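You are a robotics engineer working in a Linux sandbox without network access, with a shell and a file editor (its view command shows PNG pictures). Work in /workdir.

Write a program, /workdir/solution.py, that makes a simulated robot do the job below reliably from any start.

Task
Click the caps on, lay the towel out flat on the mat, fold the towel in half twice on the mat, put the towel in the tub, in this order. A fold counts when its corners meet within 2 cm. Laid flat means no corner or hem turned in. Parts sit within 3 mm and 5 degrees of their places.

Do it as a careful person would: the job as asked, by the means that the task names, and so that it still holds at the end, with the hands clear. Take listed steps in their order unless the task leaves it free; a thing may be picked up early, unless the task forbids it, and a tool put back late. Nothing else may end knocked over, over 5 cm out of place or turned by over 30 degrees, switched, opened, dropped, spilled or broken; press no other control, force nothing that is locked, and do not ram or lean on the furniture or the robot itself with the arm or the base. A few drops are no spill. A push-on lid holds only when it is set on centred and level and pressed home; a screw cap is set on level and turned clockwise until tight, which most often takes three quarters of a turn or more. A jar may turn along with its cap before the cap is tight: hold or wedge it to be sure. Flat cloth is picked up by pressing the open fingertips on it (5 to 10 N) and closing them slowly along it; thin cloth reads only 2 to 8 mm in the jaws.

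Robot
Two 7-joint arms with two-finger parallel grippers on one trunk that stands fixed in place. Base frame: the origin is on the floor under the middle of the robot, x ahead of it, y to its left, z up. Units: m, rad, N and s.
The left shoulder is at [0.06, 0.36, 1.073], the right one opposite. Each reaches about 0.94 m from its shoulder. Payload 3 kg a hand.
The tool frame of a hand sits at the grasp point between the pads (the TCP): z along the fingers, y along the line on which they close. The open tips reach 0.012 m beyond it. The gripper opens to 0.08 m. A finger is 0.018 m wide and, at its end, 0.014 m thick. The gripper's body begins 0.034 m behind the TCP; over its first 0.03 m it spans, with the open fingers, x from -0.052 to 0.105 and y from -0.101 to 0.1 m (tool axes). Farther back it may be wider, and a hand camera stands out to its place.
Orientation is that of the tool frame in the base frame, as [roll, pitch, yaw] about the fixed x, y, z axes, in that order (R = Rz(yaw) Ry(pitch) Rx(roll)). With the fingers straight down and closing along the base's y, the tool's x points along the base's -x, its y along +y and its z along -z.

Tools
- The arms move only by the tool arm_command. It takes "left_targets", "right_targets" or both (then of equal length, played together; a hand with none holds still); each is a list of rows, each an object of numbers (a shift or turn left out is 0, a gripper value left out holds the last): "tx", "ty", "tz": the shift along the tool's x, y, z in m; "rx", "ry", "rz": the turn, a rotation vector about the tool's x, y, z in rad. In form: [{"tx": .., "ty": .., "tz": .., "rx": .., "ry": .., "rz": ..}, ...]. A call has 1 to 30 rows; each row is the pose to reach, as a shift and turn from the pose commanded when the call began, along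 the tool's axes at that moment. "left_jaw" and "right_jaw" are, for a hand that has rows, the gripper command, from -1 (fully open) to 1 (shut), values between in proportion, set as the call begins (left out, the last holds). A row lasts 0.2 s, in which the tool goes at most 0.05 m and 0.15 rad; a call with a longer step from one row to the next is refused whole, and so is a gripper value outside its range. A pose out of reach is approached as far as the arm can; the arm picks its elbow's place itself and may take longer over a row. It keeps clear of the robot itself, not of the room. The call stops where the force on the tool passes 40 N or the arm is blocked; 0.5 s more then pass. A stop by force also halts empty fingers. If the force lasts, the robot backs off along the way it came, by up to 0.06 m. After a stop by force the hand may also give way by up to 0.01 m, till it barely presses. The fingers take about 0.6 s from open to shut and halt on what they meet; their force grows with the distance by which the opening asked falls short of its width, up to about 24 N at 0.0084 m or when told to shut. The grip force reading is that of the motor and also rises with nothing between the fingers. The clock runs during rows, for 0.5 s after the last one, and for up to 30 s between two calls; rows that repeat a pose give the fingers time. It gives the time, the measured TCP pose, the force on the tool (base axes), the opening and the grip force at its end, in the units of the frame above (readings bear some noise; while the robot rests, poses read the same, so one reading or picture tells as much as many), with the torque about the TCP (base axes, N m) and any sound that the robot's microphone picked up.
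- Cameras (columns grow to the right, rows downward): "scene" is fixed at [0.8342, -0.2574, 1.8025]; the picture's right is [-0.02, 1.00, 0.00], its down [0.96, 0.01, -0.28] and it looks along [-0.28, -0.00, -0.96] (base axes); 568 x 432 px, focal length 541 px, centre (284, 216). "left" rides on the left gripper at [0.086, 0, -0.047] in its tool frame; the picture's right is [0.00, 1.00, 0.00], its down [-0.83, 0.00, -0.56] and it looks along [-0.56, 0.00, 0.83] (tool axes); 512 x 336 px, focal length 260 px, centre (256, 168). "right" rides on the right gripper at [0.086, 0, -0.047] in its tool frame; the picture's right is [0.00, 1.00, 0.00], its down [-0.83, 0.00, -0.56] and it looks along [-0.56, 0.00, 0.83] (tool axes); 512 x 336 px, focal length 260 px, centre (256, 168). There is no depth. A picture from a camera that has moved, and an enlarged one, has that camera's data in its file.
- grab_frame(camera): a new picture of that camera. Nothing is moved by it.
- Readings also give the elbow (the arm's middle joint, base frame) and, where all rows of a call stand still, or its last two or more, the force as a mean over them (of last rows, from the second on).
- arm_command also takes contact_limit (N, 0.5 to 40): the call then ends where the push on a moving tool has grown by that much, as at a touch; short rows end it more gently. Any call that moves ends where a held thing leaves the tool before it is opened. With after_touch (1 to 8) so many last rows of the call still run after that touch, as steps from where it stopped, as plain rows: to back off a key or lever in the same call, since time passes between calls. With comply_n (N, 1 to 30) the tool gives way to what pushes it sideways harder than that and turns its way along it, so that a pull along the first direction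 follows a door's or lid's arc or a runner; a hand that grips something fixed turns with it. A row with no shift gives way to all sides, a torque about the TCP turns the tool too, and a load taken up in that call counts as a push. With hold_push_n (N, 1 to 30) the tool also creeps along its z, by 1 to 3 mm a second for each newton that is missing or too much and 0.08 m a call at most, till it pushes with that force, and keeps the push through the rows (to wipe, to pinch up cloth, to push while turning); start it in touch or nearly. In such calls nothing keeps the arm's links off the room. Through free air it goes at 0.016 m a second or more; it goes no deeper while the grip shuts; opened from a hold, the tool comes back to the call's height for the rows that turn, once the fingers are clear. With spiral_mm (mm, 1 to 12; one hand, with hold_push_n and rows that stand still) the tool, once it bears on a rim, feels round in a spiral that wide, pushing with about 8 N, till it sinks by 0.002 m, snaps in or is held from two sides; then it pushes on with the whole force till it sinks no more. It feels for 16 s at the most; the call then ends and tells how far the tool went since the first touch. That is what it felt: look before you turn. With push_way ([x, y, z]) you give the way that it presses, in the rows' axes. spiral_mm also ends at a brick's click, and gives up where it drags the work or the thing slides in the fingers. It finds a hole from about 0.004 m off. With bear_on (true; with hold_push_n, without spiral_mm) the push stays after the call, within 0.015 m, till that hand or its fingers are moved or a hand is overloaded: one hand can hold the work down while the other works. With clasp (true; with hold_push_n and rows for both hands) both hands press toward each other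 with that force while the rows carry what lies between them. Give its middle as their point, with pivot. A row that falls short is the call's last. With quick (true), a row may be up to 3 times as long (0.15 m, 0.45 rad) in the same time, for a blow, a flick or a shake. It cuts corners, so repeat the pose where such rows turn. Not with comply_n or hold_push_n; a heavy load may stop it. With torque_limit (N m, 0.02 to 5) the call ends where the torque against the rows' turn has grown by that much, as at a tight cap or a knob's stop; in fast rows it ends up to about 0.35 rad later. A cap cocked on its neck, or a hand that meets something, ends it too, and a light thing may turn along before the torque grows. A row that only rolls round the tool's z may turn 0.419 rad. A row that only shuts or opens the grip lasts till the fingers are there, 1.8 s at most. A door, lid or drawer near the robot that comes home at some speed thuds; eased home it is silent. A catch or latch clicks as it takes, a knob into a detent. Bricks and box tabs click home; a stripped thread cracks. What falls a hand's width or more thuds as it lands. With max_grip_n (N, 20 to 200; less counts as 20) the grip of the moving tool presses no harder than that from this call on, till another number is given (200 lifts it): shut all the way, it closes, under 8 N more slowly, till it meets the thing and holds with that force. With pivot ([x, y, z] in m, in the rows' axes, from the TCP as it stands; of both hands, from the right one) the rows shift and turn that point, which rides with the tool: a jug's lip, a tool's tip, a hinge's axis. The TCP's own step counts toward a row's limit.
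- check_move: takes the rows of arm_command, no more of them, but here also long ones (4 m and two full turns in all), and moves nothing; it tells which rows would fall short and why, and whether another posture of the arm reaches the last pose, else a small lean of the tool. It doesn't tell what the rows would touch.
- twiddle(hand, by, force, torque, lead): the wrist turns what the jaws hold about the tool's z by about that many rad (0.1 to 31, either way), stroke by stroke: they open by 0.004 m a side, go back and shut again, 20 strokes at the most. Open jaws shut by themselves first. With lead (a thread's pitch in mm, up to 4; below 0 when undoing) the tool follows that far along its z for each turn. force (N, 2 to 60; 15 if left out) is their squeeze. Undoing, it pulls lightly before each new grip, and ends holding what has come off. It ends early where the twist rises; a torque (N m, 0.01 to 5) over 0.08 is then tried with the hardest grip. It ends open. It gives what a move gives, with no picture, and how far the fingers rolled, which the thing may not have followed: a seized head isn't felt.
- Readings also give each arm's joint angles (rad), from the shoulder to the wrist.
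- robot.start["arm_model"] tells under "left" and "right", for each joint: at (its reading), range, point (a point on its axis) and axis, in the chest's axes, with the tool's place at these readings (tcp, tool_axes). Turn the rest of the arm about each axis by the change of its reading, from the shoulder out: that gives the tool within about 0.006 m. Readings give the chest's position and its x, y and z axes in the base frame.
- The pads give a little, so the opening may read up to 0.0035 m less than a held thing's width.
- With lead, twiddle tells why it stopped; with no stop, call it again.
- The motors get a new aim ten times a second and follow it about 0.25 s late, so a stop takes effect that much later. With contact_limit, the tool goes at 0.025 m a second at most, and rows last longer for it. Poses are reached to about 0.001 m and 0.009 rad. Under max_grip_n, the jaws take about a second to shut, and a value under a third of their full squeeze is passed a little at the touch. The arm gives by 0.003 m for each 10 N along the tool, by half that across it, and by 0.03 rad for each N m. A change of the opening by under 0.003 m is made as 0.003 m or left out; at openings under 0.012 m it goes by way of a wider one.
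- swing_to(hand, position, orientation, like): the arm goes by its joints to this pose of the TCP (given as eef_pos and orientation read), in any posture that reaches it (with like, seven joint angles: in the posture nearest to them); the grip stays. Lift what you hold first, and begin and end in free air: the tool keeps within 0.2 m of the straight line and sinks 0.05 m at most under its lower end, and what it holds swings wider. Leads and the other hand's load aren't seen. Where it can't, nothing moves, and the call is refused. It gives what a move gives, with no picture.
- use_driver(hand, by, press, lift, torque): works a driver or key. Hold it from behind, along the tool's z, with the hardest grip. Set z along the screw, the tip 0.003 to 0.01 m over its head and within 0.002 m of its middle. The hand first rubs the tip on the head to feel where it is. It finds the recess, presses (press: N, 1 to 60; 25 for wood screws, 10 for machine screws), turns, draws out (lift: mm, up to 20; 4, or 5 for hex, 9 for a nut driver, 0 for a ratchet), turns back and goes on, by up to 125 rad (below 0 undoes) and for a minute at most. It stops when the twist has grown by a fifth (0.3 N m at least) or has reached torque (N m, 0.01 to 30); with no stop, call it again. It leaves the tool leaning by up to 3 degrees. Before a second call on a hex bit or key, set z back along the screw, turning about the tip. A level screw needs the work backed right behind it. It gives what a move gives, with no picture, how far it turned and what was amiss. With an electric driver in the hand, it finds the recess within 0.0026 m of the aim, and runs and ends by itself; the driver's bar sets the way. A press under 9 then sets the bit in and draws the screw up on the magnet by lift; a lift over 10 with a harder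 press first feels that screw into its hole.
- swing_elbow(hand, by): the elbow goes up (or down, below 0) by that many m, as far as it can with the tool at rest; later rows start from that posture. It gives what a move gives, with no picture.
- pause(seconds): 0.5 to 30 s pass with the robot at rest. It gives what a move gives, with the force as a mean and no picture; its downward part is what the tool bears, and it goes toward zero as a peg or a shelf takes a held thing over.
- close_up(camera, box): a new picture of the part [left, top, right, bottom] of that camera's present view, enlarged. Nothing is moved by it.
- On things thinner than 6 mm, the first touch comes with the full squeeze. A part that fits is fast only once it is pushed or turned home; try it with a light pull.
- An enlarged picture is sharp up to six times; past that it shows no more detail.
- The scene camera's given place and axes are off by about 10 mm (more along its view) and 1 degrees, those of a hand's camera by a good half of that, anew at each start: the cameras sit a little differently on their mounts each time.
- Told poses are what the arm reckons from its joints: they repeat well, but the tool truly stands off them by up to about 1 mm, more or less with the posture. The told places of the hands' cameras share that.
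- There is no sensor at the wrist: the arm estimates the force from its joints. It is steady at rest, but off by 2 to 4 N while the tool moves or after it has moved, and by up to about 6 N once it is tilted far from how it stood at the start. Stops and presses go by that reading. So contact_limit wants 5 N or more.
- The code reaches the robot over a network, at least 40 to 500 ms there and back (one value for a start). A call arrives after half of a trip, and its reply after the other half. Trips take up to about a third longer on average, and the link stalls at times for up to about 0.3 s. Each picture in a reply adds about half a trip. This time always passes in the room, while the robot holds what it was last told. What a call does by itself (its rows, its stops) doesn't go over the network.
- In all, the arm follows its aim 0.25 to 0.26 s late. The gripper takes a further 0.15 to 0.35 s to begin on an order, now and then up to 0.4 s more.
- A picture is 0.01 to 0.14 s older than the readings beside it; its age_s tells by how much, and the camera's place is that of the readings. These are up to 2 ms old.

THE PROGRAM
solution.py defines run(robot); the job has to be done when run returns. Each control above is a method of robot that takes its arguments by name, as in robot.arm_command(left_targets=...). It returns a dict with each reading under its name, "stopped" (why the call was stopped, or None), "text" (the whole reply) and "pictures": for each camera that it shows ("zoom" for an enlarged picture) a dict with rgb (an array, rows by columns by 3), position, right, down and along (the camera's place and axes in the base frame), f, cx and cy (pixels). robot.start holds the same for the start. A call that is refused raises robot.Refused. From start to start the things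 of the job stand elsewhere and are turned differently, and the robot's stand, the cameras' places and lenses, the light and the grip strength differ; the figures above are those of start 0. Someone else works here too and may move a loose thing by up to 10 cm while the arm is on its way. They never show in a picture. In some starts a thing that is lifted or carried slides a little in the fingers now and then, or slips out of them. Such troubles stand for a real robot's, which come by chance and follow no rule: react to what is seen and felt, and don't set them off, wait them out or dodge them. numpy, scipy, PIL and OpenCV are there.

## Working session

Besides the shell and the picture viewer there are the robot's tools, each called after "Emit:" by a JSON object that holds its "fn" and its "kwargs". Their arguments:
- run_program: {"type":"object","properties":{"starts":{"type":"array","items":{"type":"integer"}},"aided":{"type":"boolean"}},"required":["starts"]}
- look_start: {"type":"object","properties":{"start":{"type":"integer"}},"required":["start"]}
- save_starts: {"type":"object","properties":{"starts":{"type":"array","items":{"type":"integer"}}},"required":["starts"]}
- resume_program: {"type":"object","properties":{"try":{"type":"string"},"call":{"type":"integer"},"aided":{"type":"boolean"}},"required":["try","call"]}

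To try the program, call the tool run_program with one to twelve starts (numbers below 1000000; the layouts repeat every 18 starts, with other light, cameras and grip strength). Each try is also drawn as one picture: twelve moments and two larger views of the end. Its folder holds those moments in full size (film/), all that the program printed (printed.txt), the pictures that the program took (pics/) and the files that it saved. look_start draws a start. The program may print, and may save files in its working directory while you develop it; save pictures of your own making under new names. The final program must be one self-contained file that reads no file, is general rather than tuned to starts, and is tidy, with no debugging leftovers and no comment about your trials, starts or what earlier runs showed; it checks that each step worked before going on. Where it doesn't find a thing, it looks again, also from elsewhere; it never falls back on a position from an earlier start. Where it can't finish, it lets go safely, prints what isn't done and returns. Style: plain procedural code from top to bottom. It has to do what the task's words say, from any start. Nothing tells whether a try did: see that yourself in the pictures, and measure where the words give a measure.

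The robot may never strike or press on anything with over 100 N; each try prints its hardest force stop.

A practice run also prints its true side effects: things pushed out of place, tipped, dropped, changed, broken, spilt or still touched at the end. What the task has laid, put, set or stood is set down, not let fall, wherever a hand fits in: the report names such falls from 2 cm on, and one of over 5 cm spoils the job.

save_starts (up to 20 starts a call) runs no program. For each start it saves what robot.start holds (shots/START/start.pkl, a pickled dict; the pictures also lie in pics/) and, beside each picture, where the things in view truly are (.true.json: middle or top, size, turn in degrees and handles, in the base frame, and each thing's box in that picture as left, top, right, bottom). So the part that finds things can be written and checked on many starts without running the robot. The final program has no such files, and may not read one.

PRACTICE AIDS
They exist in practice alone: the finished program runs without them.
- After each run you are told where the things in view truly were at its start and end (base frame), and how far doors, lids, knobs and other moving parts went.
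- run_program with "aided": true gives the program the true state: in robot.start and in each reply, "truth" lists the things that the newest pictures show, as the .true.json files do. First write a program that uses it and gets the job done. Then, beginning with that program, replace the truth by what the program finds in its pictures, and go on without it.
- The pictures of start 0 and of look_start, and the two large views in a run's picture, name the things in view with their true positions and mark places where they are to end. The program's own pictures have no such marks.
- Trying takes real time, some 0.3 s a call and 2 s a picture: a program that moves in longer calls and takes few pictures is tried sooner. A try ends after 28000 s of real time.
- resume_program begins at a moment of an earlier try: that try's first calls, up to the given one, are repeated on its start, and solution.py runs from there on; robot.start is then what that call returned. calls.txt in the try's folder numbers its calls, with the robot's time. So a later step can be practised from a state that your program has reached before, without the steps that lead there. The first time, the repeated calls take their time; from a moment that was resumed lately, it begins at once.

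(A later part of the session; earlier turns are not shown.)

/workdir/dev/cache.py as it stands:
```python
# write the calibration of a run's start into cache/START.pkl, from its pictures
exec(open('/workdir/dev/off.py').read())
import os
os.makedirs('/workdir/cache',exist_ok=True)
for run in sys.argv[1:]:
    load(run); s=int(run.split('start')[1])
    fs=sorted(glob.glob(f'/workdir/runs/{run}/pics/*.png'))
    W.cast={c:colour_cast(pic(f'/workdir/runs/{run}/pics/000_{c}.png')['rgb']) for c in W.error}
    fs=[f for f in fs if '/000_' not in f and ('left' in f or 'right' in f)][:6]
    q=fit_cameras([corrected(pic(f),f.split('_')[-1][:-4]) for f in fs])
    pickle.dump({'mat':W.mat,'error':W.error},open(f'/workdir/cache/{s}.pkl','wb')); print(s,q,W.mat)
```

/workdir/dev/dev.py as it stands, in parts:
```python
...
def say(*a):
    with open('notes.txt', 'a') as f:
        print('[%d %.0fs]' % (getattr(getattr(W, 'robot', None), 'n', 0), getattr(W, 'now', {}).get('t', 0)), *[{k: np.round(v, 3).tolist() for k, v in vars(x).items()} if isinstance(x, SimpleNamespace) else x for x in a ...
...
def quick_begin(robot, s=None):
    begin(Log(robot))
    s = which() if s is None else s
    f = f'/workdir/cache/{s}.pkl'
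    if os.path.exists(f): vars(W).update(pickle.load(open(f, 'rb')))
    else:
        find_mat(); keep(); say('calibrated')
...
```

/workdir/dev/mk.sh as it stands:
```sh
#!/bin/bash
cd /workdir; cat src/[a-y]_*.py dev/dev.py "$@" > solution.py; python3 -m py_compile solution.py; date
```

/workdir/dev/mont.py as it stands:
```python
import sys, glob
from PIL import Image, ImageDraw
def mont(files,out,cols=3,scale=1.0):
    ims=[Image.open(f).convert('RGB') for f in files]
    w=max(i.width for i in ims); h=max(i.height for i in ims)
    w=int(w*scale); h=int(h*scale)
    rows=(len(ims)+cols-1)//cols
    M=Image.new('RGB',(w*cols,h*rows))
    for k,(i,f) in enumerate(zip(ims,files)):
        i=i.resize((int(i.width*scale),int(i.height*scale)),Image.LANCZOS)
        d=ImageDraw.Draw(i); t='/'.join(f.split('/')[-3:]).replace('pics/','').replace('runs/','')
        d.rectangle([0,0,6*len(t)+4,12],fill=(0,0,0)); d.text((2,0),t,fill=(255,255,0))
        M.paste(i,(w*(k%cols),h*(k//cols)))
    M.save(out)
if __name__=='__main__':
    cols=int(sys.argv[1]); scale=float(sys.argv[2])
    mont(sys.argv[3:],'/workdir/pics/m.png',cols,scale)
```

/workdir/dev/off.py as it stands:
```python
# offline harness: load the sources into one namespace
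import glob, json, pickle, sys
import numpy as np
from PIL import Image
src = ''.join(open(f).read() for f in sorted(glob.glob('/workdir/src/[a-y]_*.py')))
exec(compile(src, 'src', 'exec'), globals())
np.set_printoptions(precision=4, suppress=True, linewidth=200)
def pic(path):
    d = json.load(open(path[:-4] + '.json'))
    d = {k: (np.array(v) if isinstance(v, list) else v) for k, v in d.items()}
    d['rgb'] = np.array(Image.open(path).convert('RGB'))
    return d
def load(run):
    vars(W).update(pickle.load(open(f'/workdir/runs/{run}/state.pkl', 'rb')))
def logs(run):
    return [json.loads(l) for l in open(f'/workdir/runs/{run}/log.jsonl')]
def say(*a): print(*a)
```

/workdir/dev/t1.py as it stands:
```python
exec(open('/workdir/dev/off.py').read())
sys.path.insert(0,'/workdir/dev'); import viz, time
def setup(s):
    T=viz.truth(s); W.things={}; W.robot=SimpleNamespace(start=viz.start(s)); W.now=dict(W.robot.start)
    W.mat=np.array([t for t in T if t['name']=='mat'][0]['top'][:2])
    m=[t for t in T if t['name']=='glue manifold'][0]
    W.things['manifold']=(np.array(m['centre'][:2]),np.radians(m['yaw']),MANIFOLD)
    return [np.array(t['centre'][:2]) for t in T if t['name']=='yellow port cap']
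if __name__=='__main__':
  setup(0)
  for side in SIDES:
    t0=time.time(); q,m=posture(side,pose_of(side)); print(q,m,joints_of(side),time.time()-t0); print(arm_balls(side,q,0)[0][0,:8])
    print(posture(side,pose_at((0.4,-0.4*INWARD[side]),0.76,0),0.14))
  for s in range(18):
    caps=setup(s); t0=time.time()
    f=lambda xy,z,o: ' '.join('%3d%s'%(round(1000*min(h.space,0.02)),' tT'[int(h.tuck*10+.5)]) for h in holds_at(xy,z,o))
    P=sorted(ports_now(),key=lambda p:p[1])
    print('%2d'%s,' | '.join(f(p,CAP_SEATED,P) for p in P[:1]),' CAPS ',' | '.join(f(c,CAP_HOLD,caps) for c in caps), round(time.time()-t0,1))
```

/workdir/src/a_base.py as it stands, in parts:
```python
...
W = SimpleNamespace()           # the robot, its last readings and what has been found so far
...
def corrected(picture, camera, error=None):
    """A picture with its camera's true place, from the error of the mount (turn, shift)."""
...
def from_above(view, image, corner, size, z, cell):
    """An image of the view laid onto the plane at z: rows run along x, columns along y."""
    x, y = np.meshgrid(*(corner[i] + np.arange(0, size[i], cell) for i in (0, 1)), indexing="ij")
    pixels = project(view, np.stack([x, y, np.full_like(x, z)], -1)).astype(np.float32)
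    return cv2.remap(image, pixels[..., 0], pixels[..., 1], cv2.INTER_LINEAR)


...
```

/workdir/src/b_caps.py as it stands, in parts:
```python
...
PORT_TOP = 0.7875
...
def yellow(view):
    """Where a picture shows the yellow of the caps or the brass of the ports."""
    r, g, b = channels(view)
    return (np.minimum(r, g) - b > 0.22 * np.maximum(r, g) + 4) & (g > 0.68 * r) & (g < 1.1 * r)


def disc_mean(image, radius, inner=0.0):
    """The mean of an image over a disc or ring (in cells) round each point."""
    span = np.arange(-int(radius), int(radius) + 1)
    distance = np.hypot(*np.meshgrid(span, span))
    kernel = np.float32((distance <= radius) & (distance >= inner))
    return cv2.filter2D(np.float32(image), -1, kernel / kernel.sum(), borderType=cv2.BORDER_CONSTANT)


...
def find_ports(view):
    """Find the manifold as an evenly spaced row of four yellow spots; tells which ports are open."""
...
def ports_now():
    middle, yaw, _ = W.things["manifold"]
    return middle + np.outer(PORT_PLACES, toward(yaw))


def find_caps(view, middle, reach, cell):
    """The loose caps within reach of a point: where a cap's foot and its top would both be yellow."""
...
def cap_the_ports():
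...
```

```bash
cd /workdir && sed -i 's/min(h.space,0.02)/min(h.merit,0.02)/' dev/t1.py && python3 dev/t1.py 2>&1 | tail -19; python3 dev/cache.py 011_start0 011_start2 011_start9; ls cache; ls runs/011_start0/pics | head -40
```

```text
(array([[ 0.7444,  0.4138, -0.5826,  2.7158,  1.2515,  0.2349, -1.0415]]), array([0.0003]))
 0  12   11   11   10   11   10   CAPS   12   10   11   10   10    5  | -11  -11  -20  -12  -23  -14  |  12   11   11   11   11    6  |  11   10   11   10   10    5t 1.4
 1  11t  11    1   10    7    9   CAPS   12   11   10   11    9    5t |  12   11   11   10   10    5t |  11t  11   11    9t  10    5t |  12   11   11    9t  10    5t 1.4
 2  12   11   11   10   10    9t  CAPS   -4t  11  -14T   9t -16    5t |   7t   6t  -2   -1T  -2   -2T |  -5t  10  -23    9t -15T   5t |  12   11   11   10   11    6  1.4
 3  11t  11   -5   10    1    9t  CAPS   12    4   11   -1T   8   -2T |  12   11   11   10   11    5t |  12   11   11   10   11    5t |  12   11   11   10   11    5t 1.4
 4  -4   11  -22   10  -16    9   CAPS   12   11   11   11   11    6  |  12   11   11   11   11    6  |  -8    9  -21t  10  -15T   6  |  -8    9  -22   10  -15t   4t 1.4
 5  12   11   10   10   10    9   CAPS   12   11   11   11   10    6  |  12   10   11    5t  10    2T |  12   11   11   10   10    6  |  12   11   11   10   10    6  1.3
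 6  12   11   11   11   11   10   CAPS   11   11   10   11   10    6  |   2    0   -6   -4   -1   -6  |  -9    8  -20t  10  -15t   5t |  -1   -6  -19  -11  -13   -9t 1.4
 7  -4   11  -17t  10  -17    9   CAPS   12   11   11   11   11    6  |  12   11   11   10   11    6  |  11   11   10   11    9    6  |  12   11   11   10   11    6  1.3
 8  12   11   11   10   11   10   CAPS   11   10    8    8   10    4t |  12   10   11    5t   9    4T |  -7   -2  -25t  -6  -19  -13  |  -3   10  -21    6  -15    1t 1.4
 9  -7    5  -24    7t -20    6t  CAPS  -18   -3  -26    2  -15T   2  |  12   11   11   10   11    6  |  12   11   11   10   10    6  |  12   11   11   10   11    6  1.3
10  12   11   11   11   11   10   CAPS   -5   11  -23   10  -17    6  |  11   11   10   11    9    7  |  12   11   11   11   11    6  |  11    7    7    3    5   -2  1.3
11  12   11   11   10   11   10   CAPS    8t  11   10   11    9    3t |  11   11   11   10   10    5t |  11   10   11   10   10    6  |   0   -4   -7   -8   -5  -10  1.4
12  12   11   11   10   10   10   CAPS  -21   -4  -16t   4  -19    5t |  11   11   -6   10    0    5t | -18   -1  -15T   6  -14T   5  |  12   11   11   11   11    6  1.4
13  12   11   11   11   11   10   CAPS   10T   9t  11    8T  10    4T |  12   11   11   10   11    5t |  -8t   7  -20    5t -20    4T |  12   11   10   10    9    5t 1.3
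14  -8    9  -14    9t -15t   8t  CAPS   11   11    0    9    6    6  |  12   11   11   11   11    6  |   4    7    6    0T  -2   -4t |  12   11   11   10   11    6  1.4
15 -14t  -7  -14    0  -37    7   CAPS   10t   3   11   -1    8   -2  |  12   11   11   11   11    6  | -17   -2  -15T   6  -15t   5  |  12   11   10   11    9    6  1.4
16   5    4t   6    6T   9    5T  CAPS   12   10   11    9t  11    5t |   6   11   11    9t  10    5t |  12   11   11    9   10    5t |  11   11   11   10   10    5t 1.4
17   2t  10  -16   10   -9    8t  CAPS   12   11   11   11   11    6  |  12   11   11   10   11    5t |  12   11   11   11   11    6  | -10t   7  -19T   9t -15T   5t 1.4
0 0.9067501739735561 [ 0.6399 -0.2537]
2 0.7700534759358288 [ 0.5403 -0.1557]
9 0.8877118644067796 [ 0.5897 -0.2029]
0.pkl
1.pkl
10.pkl
13.pkl
15.pkl
2.pkl
9.pkl
000_left.json
000_left.png
000_right.json
000_right.png
000_scene.json
000_scene.png
003_left.json
003_left.png
006_left.json
006_left.png
009_left.json
009_left.png
014_right.json
014_right.png
017_right.json
017_right.png
021_right.json
021_right.png
024_zoom.json
024_zoom.png
025_zoom.json
025_zoom.png
029_zoom.json
029_zoom.png
033_zoom.json
033_zoom.png
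034_zoom.json
034_zoom.png
037_zoom.json
037_zoom.png
043_zoom.json
043_zoom.png
052_zoom.json
052_zoom.png
053_zoom.json
053_zoom.png
057_zoom.json
057_zoom.png
061_zoom.json
061_zoom.png
```

```bash
cd /workdir && cat > dev/x8.py <<'EOF'
def run(robot):
    quick_begin(robot)
    try: cap_the_ports()
    except Unfinished as e: say('UNFINISHED', e)
    say('done', W.snaps)
EOF
cat > dev/t4.py <<'EOF'
exec(open('/workdir/dev/t1.py').read().split("if __name__")[0])
for s in (0,2,9):
    caps=setup(s); th=W.things; load(f'011_start{s}'); W.things=th
    f=sorted(glob.glob(f'/workdir/runs/011_start{s}/pics/*.png'))
    z=[x for x in f if 'zoom' in x]
    for x in z[:3]:
        v=corrected(pic(x),'right')
        print(s,x[-12:],v.rgb.shape,[ (np.round(c,3).tolist(), round(min(np.linalg.norm(np.array(caps)-c,axis=1))*1000,1)) for c in find_caps(v,W.mat+[-0.05,-0.12],0.3,0.001)])
EOF
python3 dev/t4.py; dev/mk.sh dev/x8.py
```

```text
0 024_zoom.png (336, 512, 3) [([0.468, -0.465], np.float64(0.4)), ([0.454, -0.557], np.float64(1.6)), ([0.719, -0.495], np.float64(1.8)), ([0.586, -0.599], np.float64(1.5))]
0 025_zoom.png (336, 512, 3) [([0.586, -0.598], np.float64(2.2))]
0 029_zoom.png (336, 512, 3) []
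2 023_zoom.png (336, 512, 3) [([0.516, -0.496], np.float64(1.7)), ([0.463, -0.461], np.float64(0.5)), ([0.345, -0.493], np.float64(0.1)), ([0.6, -0.405], np.float64(1.9))]
2 026_zoom.png (336, 512, 3) [([0.598, -0.406], np.float64(2.2)), ([0.516, -0.497], np.float64(2.8)), ([0.462, -0.463], np.float64(1.9)), ([0.344, -0.494], np.float64(1.2))]
2 027_zoom.png (336, 512, 3) [([0.598, -0.406], np.float64(2.1))]
9 025_zoom.png (336, 512, 3) [([0.419, -0.428], np.float64(0.7)), ([0.571, -0.431], np.float64(1.1)), ([0.373, -0.394], np.float64(0.9)), ([0.471, -0.556], np.float64(1.6))]
9 026_zoom.png (336, 512, 3) [([0.571, -0.431], np.float64(1.1))]
9 030_zoom.png (336, 512, 3) [([0.418, -0.427], np.float64(0.9))]
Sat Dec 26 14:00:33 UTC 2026
```

Emit:
{"fn": "run_program", "kwargs": {"starts": [0,2,13,15,6,11]}}

```text
start 0: the program ran to its end; ended at 131 s after 79 calls; force stops 1, the hardest at 40 N; side effects: none; picture: runs/012_start0/film.png
truly, at the start (base frame, m): glue manifold middle [0.608, -0.524, 0.763], turned 174.0 degrees; yellow port cap middle [0.719, -0.497, 0.749], turned -79.0 degrees; yellow port cap middle [0.585, -0.6, 0.749], turned -129.0 degrees; yellow port cap middle [0.468, -0.465, 0.749], turned 120.0 degrees; yellow port cap middle [0.453, -0.558, 0.749], turned -37.0 degrees; towel middle [0.77, 0.027, 0.756], its own corners [[0.745, 0.028, 0.741], [0.714, -0.04, 0.756], [0.729, 0.003, 0.777], [0.832, 0.138, 0.741]], 28% lying open; mat top [0.64, -0.255, 0.741], turned -90.0 degrees; tub middle [0.54, 0.07, 0.765], turned -90.0 degrees; burnt screen middle [0.89, -0.095, 0.765], turned -90.0 degrees; new screen middle [0.875, -0.155, 0.765], turned -90.0 degrees; screen retainer middle [0.92, -0.035,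 0.745], turned -90.0 degrees
truly, at the end (base frame, m): glue manifold middle [0.608, -0.524, 0.763], turned 173.0 degrees; yellow port cap middle [0.627, -0.526, 0.784], turned -77.0 degrees; yellow port cap middle [0.552, -0.517, 0.784], turned -33.0 degrees; yellow port cap middle [0.665, -0.53, 0.784], turned 121.0 degrees; yellow port cap middle [0.589, -0.522, 0.784], turned 56.0 degrees; towel middle [0.77, 0.027, 0.756], its own corners [[0.745, 0.028, 0.741], [0.714, -0.04, 0.756], [0.729, 0.003, 0.777], [0.832, 0.138, 0.741]], 28% lying open; mat top [0.64, -0.255, 0.741], turned -90.0 degrees; tub top [0.54, 0.07, 0.744], turned -90.0 degrees; scrap tray middle [0.82, -0.525, 0.755], turned -90.0 degrees; tub middle [0.54, 0.07, 0.765], turned -90.0 degrees; filter bell middle [0.885, -0.395, 0.777], turned -90.0 degrees; black thumb nut middle [0.915, -0.46, 0.749], turned -90.0 degrees; glue filter base middle [0.895, -0.27, 0.803], turned -90.0 degrees

start 2: the program ran to its end; ended at 123 s after 78 calls; force stops 1, the hardest at 40 N; side effects: none; picture: runs/012_start2/film.png
truly, at the start (base frame, m): glue manifold middle [0.472, -0.353, 0.764], turned -76.0 degrees; yellow port cap middle [0.345, -0.493, 0.749], turned -166.0 degrees; yellow port cap middle [0.463, -0.461, 0.749], turned 159.0 degrees; yellow port cap middle [0.516, -0.494, 0.749], turned -116.0 degrees; yellow port cap middle [0.598, -0.404, 0.749], turned 155.0 degrees; towel middle [0.661, 0.234, 0.758], its own corners [[0.644, 0.229, 0.741], [0.655, 0.162, 0.757], [0.633, 0.174, 0.763], [0.666, 0.358, 0.741]], 26% lying open; mat top [0.54, -0.155, 0.741], turned -90.0 degrees; tub top [0.44, 0.17, 0.744], turned -90.0 degrees; tub middle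 [0.44, 0.17, 0.765], turned -90.0 degrees; scrap tray middle [0.72, -0.425, 0.755], turned -90.0 degrees; filter bell middle [0.785, -0.295, 0.777], turned -90.0 degrees
truly, at the end (base frame, m): glue manifold middle [0.472, -0.354, 0.764], turned -76.0 degrees; yellow port cap middle [0.477, -0.372, 0.784], turned -145.0 degrees; yellow port cap middle [0.459, -0.298, 0.785], turned -173.0 degrees; yellow port cap middle [0.468, -0.335, 0.785], turned -66.0 degrees; yellow port cap middle [0.486, -0.409, 0.784], turned 133.0 degrees; towel middle [0.661, 0.234, 0.758], its own corners [[0.644, 0.229, 0.741], [0.655, 0.162, 0.757], [0.633, 0.174, 0.763], [0.666, 0.358, 0.741]], 26% lying open; mat top [0.54, -0.155, 0.741], turned -90.0 degrees; tub top [0.44, 0.17, 0.744], turned -90.0 degrees; test record slip middle [0.375, 0.44, 0.881], its own corners [[0.325, 0.474, 0.88], [0.325, 0.406, 0.881], [0.425, 0.406, 0.88], [0.425, 0.474, 0.88]], 100% lying open; tub middle [0.44, 0.17, 0.765], turned -90.0 degrees; scrap tray middle [0.72, -0.425, 0.755], turned -90.0 degrees; filter bell middle [0.785, -0.295, 0.777], turned -90.0 degrees; black thumb nut middle [0.815, -0.36, 0.749], turned -90.0 degrees; glue filter base middle [0.795, -0.17, 0.803], turned -90.0 degrees

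start 13: the program ran to its end; ended at 120 s after 79 calls; force stops 0; side effects: none; picture: runs/012_start13/film.png
truly, at the start (base frame, m): glue manifold middle [0.59, -0.35, 0.764], turned -138.0 degrees; yellow port cap middle [0.32, -0.457, 0.749], turned -133.0 degrees; yellow port cap middle [0.409, -0.379, 0.749], turned -95.0 degrees; yellow port cap middle [0.572, -0.497, 0.749], turned -169.0 degrees; yellow port cap middle [0.487, -0.389, 0.749], turned -4.0 degrees; towel middle [0.668, 0.179, 0.756], its own corners [[0.645, 0.176, 0.741], [0.628, 0.117, 0.767], [0.646, 0.11, 0.758], [0.714, 0.3, 0.741]], 31% lying open; mat top [0.54, -0.155, 0.741], turned -90.0 degrees; tub top [0.44, 0.17, 0.744], turned -90.0 degrees; burnt screen middle [0.79, 0.005, 0.765], turned -90.0 degrees; new screen middle [0.775, -0.055, 0.765], turned -90.0 degrees; scrap tray middle [0.72, -0.425, 0.755], turned -90.0 degrees; tub middle [0.44, 0.17, 0.765], turned -90.0 degrees; screen retainer middle [0.82, 0.065, 0.745], turned -90.0 degrees; glue filter base middle [0.795, -0.17, 0.803], turned -90.0 degrees; filter bell middle [0.785, -0.295, 0.777], turned -90.0 degrees
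truly, at the end (base frame, m): glue manifold middle [0.59, -0.348, 0.764], turned -140.0 degrees; yellow port cap middle [0.604, -0.336, 0.785], turned -178.0 degrees; yellow port cap middle [0.546, -0.384, 0.784], turned -90.0 degrees; yellow port cap middle [0.633, -0.311, 0.785], turned -61.0 degrees; yellow port cap middle [0.575, -0.36, 0.784], turned 10.0 degrees; towel middle [0.668, 0.179, 0.756], its own corners [[0.645, 0.176, 0.741], [0.628, 0.117, 0.767], [0.646, 0.11, 0.758], [0.714, 0.3, 0.741]], 31% lying open; mat top [0.54, -0.155, 0.741], turned -90.0 degrees; tub top [0.44, 0.17, 0.744], turned -90.0 degrees; test record slip middle [0.375, 0.44, 0.881], its own corners [[0.325, 0.474, 0.88], [0.325, 0.406, 0.881], [0.425, 0.406, 0.88], [0.425, 0.474, 0.88]], 100% lying open; rubber stamp middle [0.49, 0.455, 0.918], turned -90.0 degrees; tub middle [0.44, 0.17, 0.765], turned -90.0 degrees; scrap tray middle [0.72, -0.425, 0.755], turned -90.0 degrees; filter bell middle [0.785, -0.295, 0.777], turned -90.0 degrees; black thumb nut middle [0.815, -0.36, 0.749], turned -90.0 degrees; glue filter base middle [0.795, -0.17, 0.803], turned -90.0 degrees; press lever middle [0.788, 0.49, 1.164], turned to -0.0 degrees (shut 0.0, open 105.0)
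truly, parts that move: press lever turns from 0 (shut) to 105 (open) degrees: -0 at the start, -0 to -0 on the way, -0 at the end

start 15: the program ran to its end; ended at 133 s after 75 calls; force stops 0; side effects: none; picture: runs/012_start15/film.png
truly, at the start (base frame, m): glue manifold middle [0.549, -0.657, 0.763], turned 98.0 degrees; yellow port cap middle [0.64, -0.639, 0.749], turned -30.0 degrees; yellow port cap middle [0.411, -0.626, 0.749], turned -138.0 degrees; yellow port cap middle [0.359, -0.708, 0.749], turned -63.0 degrees; yellow port cap middle [0.471, -0.627, 0.749], turned 5.0 degrees; towel middle [0.711, -0.031, 0.755], its own corners [[0.69, -0.037, 0.741], [0.692, -0.111, 0.743], [0.672, -0.082, 0.761], [0.751, 0.063, 0.741]], 28% lying open; mat top [0.54, -0.355, 0.741], turned -90.0 degrees; tub top [0.44, -0.03, 0.744], turned -90.0 degrees; rubber stamp middle [0.49, 0.255, 0.918], turned -90.0 degrees; tub middle [0.44, -0.03, 0.765], turned -90.0 degrees; test record slip middle [0.375, 0.24, 0.881], its own corners [[0.325, 0.274, 0.88], [0.325, 0.206, 0.881], [0.425, 0.206, 0.88], [0.425, 0.274, 0.88]], 100% lying open; stem guide block middle [0.59, 0.335, 0.895], turned -96.0 degrees; scrap tray middle [0.72, -0.625, 0.755], turned -90.0 degrees; filter bell middle [0.785, -0.495, 0.777], turned -90.0 degrees; burnt screen middle [0.79, -0.195, 0.765], turned -90.0 degrees; screen retainer middle [0.82, -0.135, 0.745], turned -90.0 degrees
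truly, at the end (base frame, m): glue manifold middle [0.551, -0.653, 0.763], turned 99.0 degrees; yellow port cap middle [0.548, -0.634, 0.784], turned -107.0 degrees; yellow port cap middle [0.554, -0.671, 0.784], turned 159.0 degrees; yellow port cap middle [0.542, -0.596, 0.784], turned -20.0 degrees; yellow port cap middle [0.56, -0.709, 0.784], turned -111.0 degrees; towel middle [0.711, -0.031, 0.755], its own corners [[0.69, -0.037, 0.741], [0.692, -0.111, 0.743], [0.672, -0.082, 0.761], [0.751, 0.063, 0.741]], 28% lying open; mat top [0.54, -0.355, 0.741], turned -90.0 degrees; tub top [0.44, -0.03, 0.744], turned -90.0 degrees; rubber stamp middle [0.49, 0.255, 0.918], turned -90.0 degrees; test record slip middle [0.375, 0.24, 0.881], its own corners [[0.325, 0.274, 0.88], [0.325, 0.206, 0.881], [0.425, 0.206, 0.88], [0.425, 0.274, 0.88]], 100% lying open; test record slip middle [0.379, 0.312, 0.881], its own corners [[0.329, 0.346, 0.88], [0.329, 0.278, 0.88], [0.429, 0.278, 0.88], [0.429, 0.346, 0.88]], 100% lying open; stem guide block middle [0.59, 0.335, 0.895], turned -96.0 degrees; scrap tray middle [0.72, -0.625, 0.755], turned -90.0 degrees; filter bell middle [0.785, -0.495, 0.777], turned -90.0 degrees; tub middle [0.44, -0.03, 0.765], turned -90.0 degrees; black thumb nut middle [0.815, -0.56, 0.749], turned -90.0 degrees

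start 6: the program ran to its end; ended at 188 s after 105 calls; force stops 0; side effects: none; picture: runs/012_start6/film.png
truly, at the start (base frame, m): glue manifold middle [0.509, -0.645, 0.763], turned -156.0 degrees; yellow port cap middle [0.399, -0.646, 0.749], turned 127.0 degrees; yellow port cap middle [0.591, -0.726, 0.749], turned -78.0 degrees; yellow port cap middle [0.301, -0.748, 0.749], turned 177.0 degrees; yellow port cap middle [0.512, -0.74, 0.749], turned -138.0 degrees; towel middle [0.624, -0.042, 0.755], its own corners [[0.601, -0.036, 0.741], [0.562, -0.103, 0.748], [0.595, -0.05, 0.765], [0.691, 0.048, 0.741]], 28% lying open; mat top [0.49, -0.405, 0.741], turned -90.0 degrees; tub top [0.39, -0.08, 0.744], turned -90.0 degrees; tub middle [0.39, -0.08, 0.765], turned -90.0 degrees; burnt screen middle [0.74, -0.245, 0.765], turned -90.0 degrees; screen retainer middle [0.77, -0.185, 0.745], turned -90.0 degrees; new screen middle [0.725, -0.305, 0.765], turned -90.0 degrees; test record slip middle [0.329, 0.262, 0.881], its own corners [[0.279, 0.296, 0.88], [0.279, 0.228, 0.88], [0.379, 0.228, 0.88], [0.379, 0.296, 0.88]], 100% lying open
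truly, at the end (base frame, m): glue manifold middle [0.502, -0.645, 0.763], turned -157.0 degrees; yellow port cap middle [0.449, -0.667, 0.784], turned -175.0 degrees; yellow port cap middle [0.519, -0.637, 0.784], turned 38.0 degrees; yellow port cap middle [0.484, -0.652, 0.784], turned -108.0 degrees; yellow port cap middle [0.554, -0.622, 0.784], turned -32.0 degrees; towel middle [0.624, -0.042, 0.755], its own corners [[0.601, -0.036, 0.741], [0.562, -0.103, 0.748], [0.595, -0.05, 0.765], [0.691, 0.048, 0.741]], 28% lying open; mat top [0.49, -0.405, 0.741], turned -90.0 degrees; tub top [0.39, -0.08, 0.744], turned -90.0 degrees; rubber stamp middle [0.44, 0.205, 0.918], turned -90.0 degrees; test record slip middle [0.325, 0.19, 0.881], its own corners [[0.275, 0.224, 0.88], [0.275, 0.156, 0.881], [0.375, 0.156, 0.88], [0.375, 0.224, 0.88]], 100% lying open; test record slip middle [0.329, 0.262, 0.881], its own corners [[0.279, 0.296, 0.88], [0.279, 0.228, 0.88], [0.379, 0.228, 0.88], [0.379, 0.296, 0.88]], 100% lying open; scrap tray middle [0.67, -0.675, 0.755], turned -90.0 degrees; filter bell middle [0.735, -0.545, 0.777], turned -90.0 degrees; black thumb nut middle [0.765, -0.61, 0.749], turned -90.0 degrees; tub middle [0.39, -0.08, 0.765], turned -90.0 degrees; glue filter base middle [0.745, -0.42, 0.803], turned -90.0 degrees

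start 11: the program ran to its end; ended at 57 s after 43 calls; force stops 0; side effects: none; picture: runs/012_start11/film.png
truly, at the start (base frame, m): glue manifold middle [0.615, -0.455, 0.763], turned 180.0 degrees; yellow port cap middle [0.508, -0.468, 0.749], turned 63.0 degrees; yellow port cap middle [0.428, -0.509, 0.749], turned -159.0 degrees; yellow port cap middle [0.672, -0.406, 0.749], turned -114.0 degrees; yellow port cap middle [0.582, -0.528, 0.749], turned 164.0 degrees; towel middle [0.732, 0.121, 0.756], its own corners [[0.71, 0.115, 0.741], [0.7, 0.067, 0.757], [0.713, 0.048, 0.754], [0.735, 0.238, 0.741]], 28% lying open; mat top [0.59, -0.205, 0.741], turned -90.0 degrees; tub top [0.49, 0.12, 0.744], turned -90.0 degrees; tub middle [0.49, 0.12, 0.765], turned -90.0 degrees; test record slip middle [0.425, 0.39, 0.881], its own corners [[0.375, 0.424, 0.88], [0.375, 0.356, 0.881], [0.475, 0.356, 0.88], [0.475, 0.424, 0.88]], 100% lying open; scrap tray middle [0.77, -0.475, 0.755], turned -90.0 degrees; filter bell middle [0.835, -0.345, 0.777], turned -90.0 degrees
truly, at the end (base frame, m): glue manifold middle [0.616, -0.456, 0.763], turned 180.0 degrees; yellow port cap middle [0.508, -0.468, 0.749], turned 63.0 degrees; yellow port cap middle [0.673, -0.456, 0.784], turned -104.0 degrees; yellow port cap middle [0.672, -0.406, 0.749], turned -114.0 degrees; yellow port cap middle [0.582, -0.528, 0.749], turned 164.0 degrees; towel middle [0.732, 0.121, 0.756], its own corners [[0.71, 0.115, 0.741], [0.7, 0.067, 0.757], [0.713, 0.048, 0.754], [0.735, 0.238, 0.741]], 28% lying open; mat top [0.59, -0.205, 0.741], turned -90.0 degrees; tub top [0.49, 0.12, 0.744], turned -90.0 degrees; test record slip middle [0.425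, 0.39, 0.881], its own corners [[0.375, 0.424, 0.88], [0.375, 0.356, 0.881], [0.475, 0.356, 0.88], [0.475, 0.424, 0.88]], 100% lying open; tub middle [0.49, 0.12, 0.765], turned -90.0 degrees; scrap tray middle [0.77, -0.475, 0.755], turned -90.0 degrees; filter bell middle [0.835, -0.345, 0.777], turned -90.0 degrees
```

```bash
cd /workdir && cat runs/012_start11/notes.txt | cut -c1-260; for s in 0 2 13 15 6; do echo == $s; grep -E "ODD|POSTURE|REFUSED|tight|aside|UNFIN|done" runs/012_start$s/notes.txt | cut -c1-260; done
```

```text
[15 17s] POSTURE [-0.06 -0.    0.12  2.58  0.16  0.6   1.13] [ 0.13 -0.   -0.06  2.58  0.17  0.6   1.13]
[17 21s] calibrated
[21 25s] survey 4 [[0.508, -0.468], [0.428, -0.509], [0.673, -0.407], [0.582, -0.529]] 0 False
[21 25s] plan {'xy': [0.428, -0.509], 'z': 0.757, 'shy': 0.0, 'lean': 0.0, 'yaw': -0.9, 'tuck': 0.0, 'merit': 0.012} {'xy': [0.672, -0.456], 'z': 0.792, 'shy': 0.0, 'lean': 0.0, 'yaw': -0.025, 'tuck': 0.0, 'merit': 0.012}
[24 30s] seen [array([ 0.0006, -0.0007])]
[26 34s] took right [ 0.4285 -0.5088  0.757  -0.9056 -0.0005 -0.0004] F [1.0, 0.3, 0.5] gap 0.0192 20.2 stopped None
[31 40s] bore [0.0005 0.0013]
[32 44s] touch 0 right [ 0.6724 -0.455   0.7945 -0.0316  0.0028 -0.0057] F [1.4, -1.4, 1.1] gap 0.019 19.3 stopped stopped in row 18 (right hand): the force on the tool changed by as much as was asked; the commanded pose now lies on the row's line, as far alon
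[33 46s] pressed {} 1 right [ 0.6752 -0.4549  0.7806 -0.0276  0.0119 -0.0029] F [-3.9, -0.2, 25.1] gap 0.0192 19.6 stopped None
[43 57s] UNFINISHED the manifold was not found
[43 57s] done 1
== 0
[32 53s] ODD stopped in row 7 (right hand): the force on the tool passed its limit at 40 N (the readings are from after the stop); the commanded pose is now the measured one []
[55 90s] aside {'xy': [0.586, -0.599], 'z': 0.761, 'shy': 0.004, 'lean': 0.2, 'yaw': -1.775, 'tuck': 0.0, 'merit': -0.006}
[79 131s] done 4
== 2
[40 63s] POSTURE [-0.07  0.02 -0.    2.2  -0.03  1.32 -0.06] [ 0.25  0.02 -0.32  2.2  -0.02  1.32 -0.06]
[59 93s] POSTURE [-0.07  0.02 -0.    2.2  -0.03  1.32 -0.06] [ 0.27  0.02 -0.34  2.2  -0.02  1.32 -0.06]
[72 114s] ODD stopped in row 10 (right hand): the force on the tool passed its limit at 40 N (the readings are from after the stop); the commanded pose is now the measured one []
[76 120s] POSTURE [-0.07  0.02 -0.    2.2  -0.03  1.32 -0.06] [ 0.06  0.01 -0.13  2.2  -0.03  1.31 -0.06]
[78 122s] done 4
== 13
[71 105s] ODD stopped in row 10 (right hand): it sank and bears again, or is held from two sides; the commanded pose is now the measured one []
[79 119s] done 4
== 15
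[11 21s] REFUSED it found no way there; nothing moved
[16 30s] ODD stopped in row 10 (right hand): it sank and bears again, or is held from two sides; the commanded pose is now the measured one []
[74 132s] done 4
== 6
[8 11s] tight way -0.0010135842404355826
[32 51s] ODD stopped in row 10 (right hand): it sank and bears again, or is held from two sides; the commanded pose is now the measured one []
[73 129s] aside {'xy': [0.51, -0.74], 'z': 0.761, 'shy': 0.004, 'lean': 0.0, 'yaw': -1.9, 'tuck': 0.0, 'merit': 0.003}
[105 187s] done 4
```

```bash
cd /workdir && sed -n 1,100p runs/012_start0/notes.txt | grep -B6 -A3 "ODD" | cut -c1-220; grep -B4 -A3 "ODD" runs/012_start2/notes.txt | cut -c1-220; ls runs/012_start11/pics/*.png | tail -5; python3 dev/mont.py 3 1 $(ls runs/012_start11/pics/*.png | tail -3)
```

```text
[21 34s] survey 3 [[0.454, -0.557], [0.719, -0.495], [0.587, -0.599]] 1 False
[21 34s] plan {'xy': [0.719, -0.495], 'z': 0.757, 'shy': 0.0, 'lean': 0.0, 'yaw': -0.15, 'tuck': 0.0, 'merit': 0.012} {'xy': [0.627, -0.525], 'z': 0.792, 'shy': 0.0, 'lean': 0.0, 'yaw': -0.025, 'tuck': 0.0, 'merit': 0.01
[24 40s] seen [array([ 0.0006, -0.0006])]
[26 45s] took right [ 0.72   -0.496   0.7575 -0.1566 -0.0032 -0.0011] F [2.0, -1.2, 0.0] gap 0.019 25.1 stopped None
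[30 49s] bore [-0.0003 -0.0003]
[31 53s] touch 1 right [ 0.6274 -0.526   0.7936 -0.0196 -0.002   0.0016] F [0.5, -0.5, 0.8] gap 0.019 24.1 stopped stopped in row 18 (right hand): the force on the tool changed by as much as was asked; the commanded pose
[32 53s] ODD stopped in row 7 (right hand): the force on the tool passed its limit at 40 N (the readings are from after the stop); the commanded pose is now the measured one []
[32 55s] pressed {} 2 right [ 0.6289 -0.5261  0.7872 -0.0186  0.004   0.0015] F [-0.7, -0.9, 1.4] gap 0.019 24.1 stopped stopped in row 7 (right hand): the force on the tool passed its limit at 40 N (the readings are fro
[38 60s] survey 2 [[0.454, -0.557], [0.586, -0.599]] 2 False
[38 60s] plan {'xy': [0.454, -0.557], 'z': 0.757, 'shy': 0.0, 'lean': 0.0, 'yaw': -1.65, 'tuck': 0.0, 'merit': 0.011} {'xy': [0.59, -0.521], 'z': 0.792, 'shy': 0.0, 'lean': 0.0, 'yaw': -0.025, 'tuck': 0.0, 'merit': 0.012
[64 101s] seen [array([-0.0003, -0.0007])]
[66 106s] took right [ 0.4632 -0.4621  0.7569 -1.2766  0.0009  0.0024] F [0.4, 0.4, 2.1] gap 0.0192 23.7 stopped None
[70 110s] bore [ 0.0003 -0.0019]
[71 114s] touch 3 right [ 0.4592 -0.2996  0.7943 -0.7766  0.0004  0.0004] F [1.2, 1.5, 2.0] gap 0.0192 24.5 stopped stopped in row 18 (right hand): the force on the tool changed by as much as was asked; the commanded pos
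[72 114s] ODD stopped in row 10 (right hand): the force on the tool passed its limit at 40 N (the readings are from after the stop); the commanded pose is now the measured one []
[72 117s] pressed {} 4 right [ 0.4599 -0.2999  0.7882 -0.7766  0.0004  0.0004] F [-0.1, 0.4, 3.2] gap 0.0192 24.1 stopped stopped in row 10 (right hand): the force on the tool passed its limit at 40 N (the readings are f
[76 120s] POSTURE [-0.07  0.02 -0.    2.2  -0.03  1.32 -0.06] [ 0.06  0.01 -0.13  2.2  -0.03  1.31 -0.06]
[78 122s] survey 0 [] 4 False
runs/012_start11/pics/037_zoom.png
runs/012_start11/pics/046_right.png
runs/012_start11/pics/047_zoom.png
runs/012_start11/pics/049_right.png
runs/012_start11/pics/052_right.png
```

View /workdir/pics/m.png

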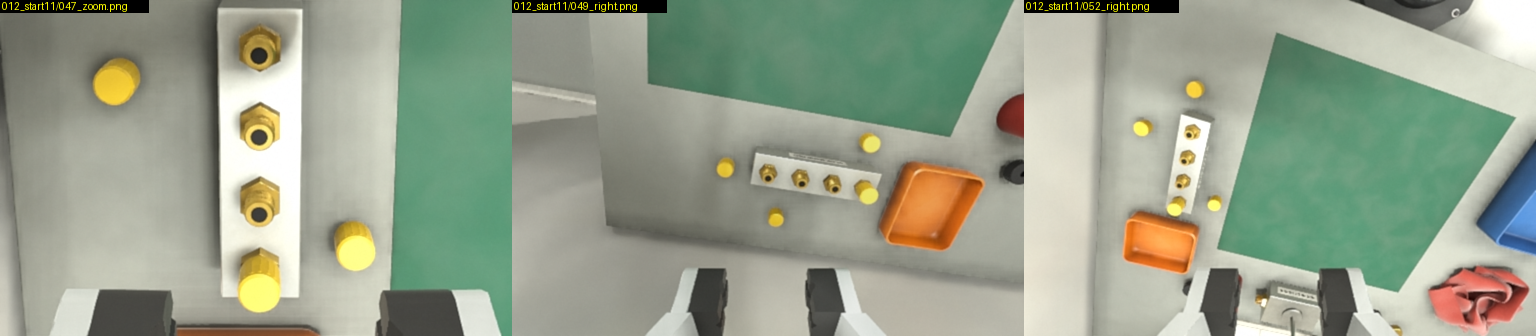

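```bash
cd /workdir && cat > dev/t4.py <<'EOF'
exec(open('/workdir/dev/t1.py').read().split("if __name__")[0])
setup(11); th=W.things; load('012_start11'); W.things=dict(th); print(ports_now())
ims=[]
for n in ('046_right','047_zoom','049_right','052_right'):
    view=corrected(pic(f'/workdir/runs/012_start11/pics/{n}.png'),'right')
    cell, corner = 0.001, W.mat + [-0.3, -0.42]
    spots = from_above(view, np.float32(yellow(view)), corner, (0.56, 0.5), PORT_TOP - 0.008, cell)
    score = cv2.GaussianBlur(disc_mean(spots, 9) - disc_mean(spots, 20, 14), (0, 0), 2)
    peaks = corner + cell * np.argwhere((score == cv2.dilate(score, np.ones((21, 21)))) & (score > 0.15))
    print(n, peaks.round(3).tolist(), find_ports(view))
    ims.append(spots[150:,:300]*255)
cv2.imwrite('pics/m.png',np.hstack(ims))
EOF
python3 dev/t4.py
```

```text
[[ 0.672 -0.455]
 [ 0.634 -0.455]
 [ 0.596 -0.455]
 [ 0.558 -0.455]]
046_right [[0.507, -0.466], [0.557, -0.456], [0.573, -0.521], [0.595, -0.456], [0.632, -0.456], [0.656, -0.411], [0.677, -0.457]] [ True  True  True False]
047_zoom [[0.558, -0.456], [0.573, -0.521], [0.594, -0.456], [0.631, -0.456], [0.656, -0.411], [0.676, -0.457]] None
049_right [[0.511, -0.455], [0.558, -0.454], [0.577, -0.51], [0.595, -0.454], [0.633, -0.454], [0.659, -0.401], [0.677, -0.461]] None
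052_right [[0.502, -0.46], [0.557, -0.455], [0.57, -0.517], [0.594, -0.455], [0.632, -0.455], [0.653, -0.405], [0.682, -0.46], [0.723, -0.424], [0.747, -0.467], [0.818, -0.289]] None[ WARN:0@0.699] global loadsave.cpp:1063 imwrite_ Unsupported depth image for selected encoder is fallbacked to CV_8U.
```

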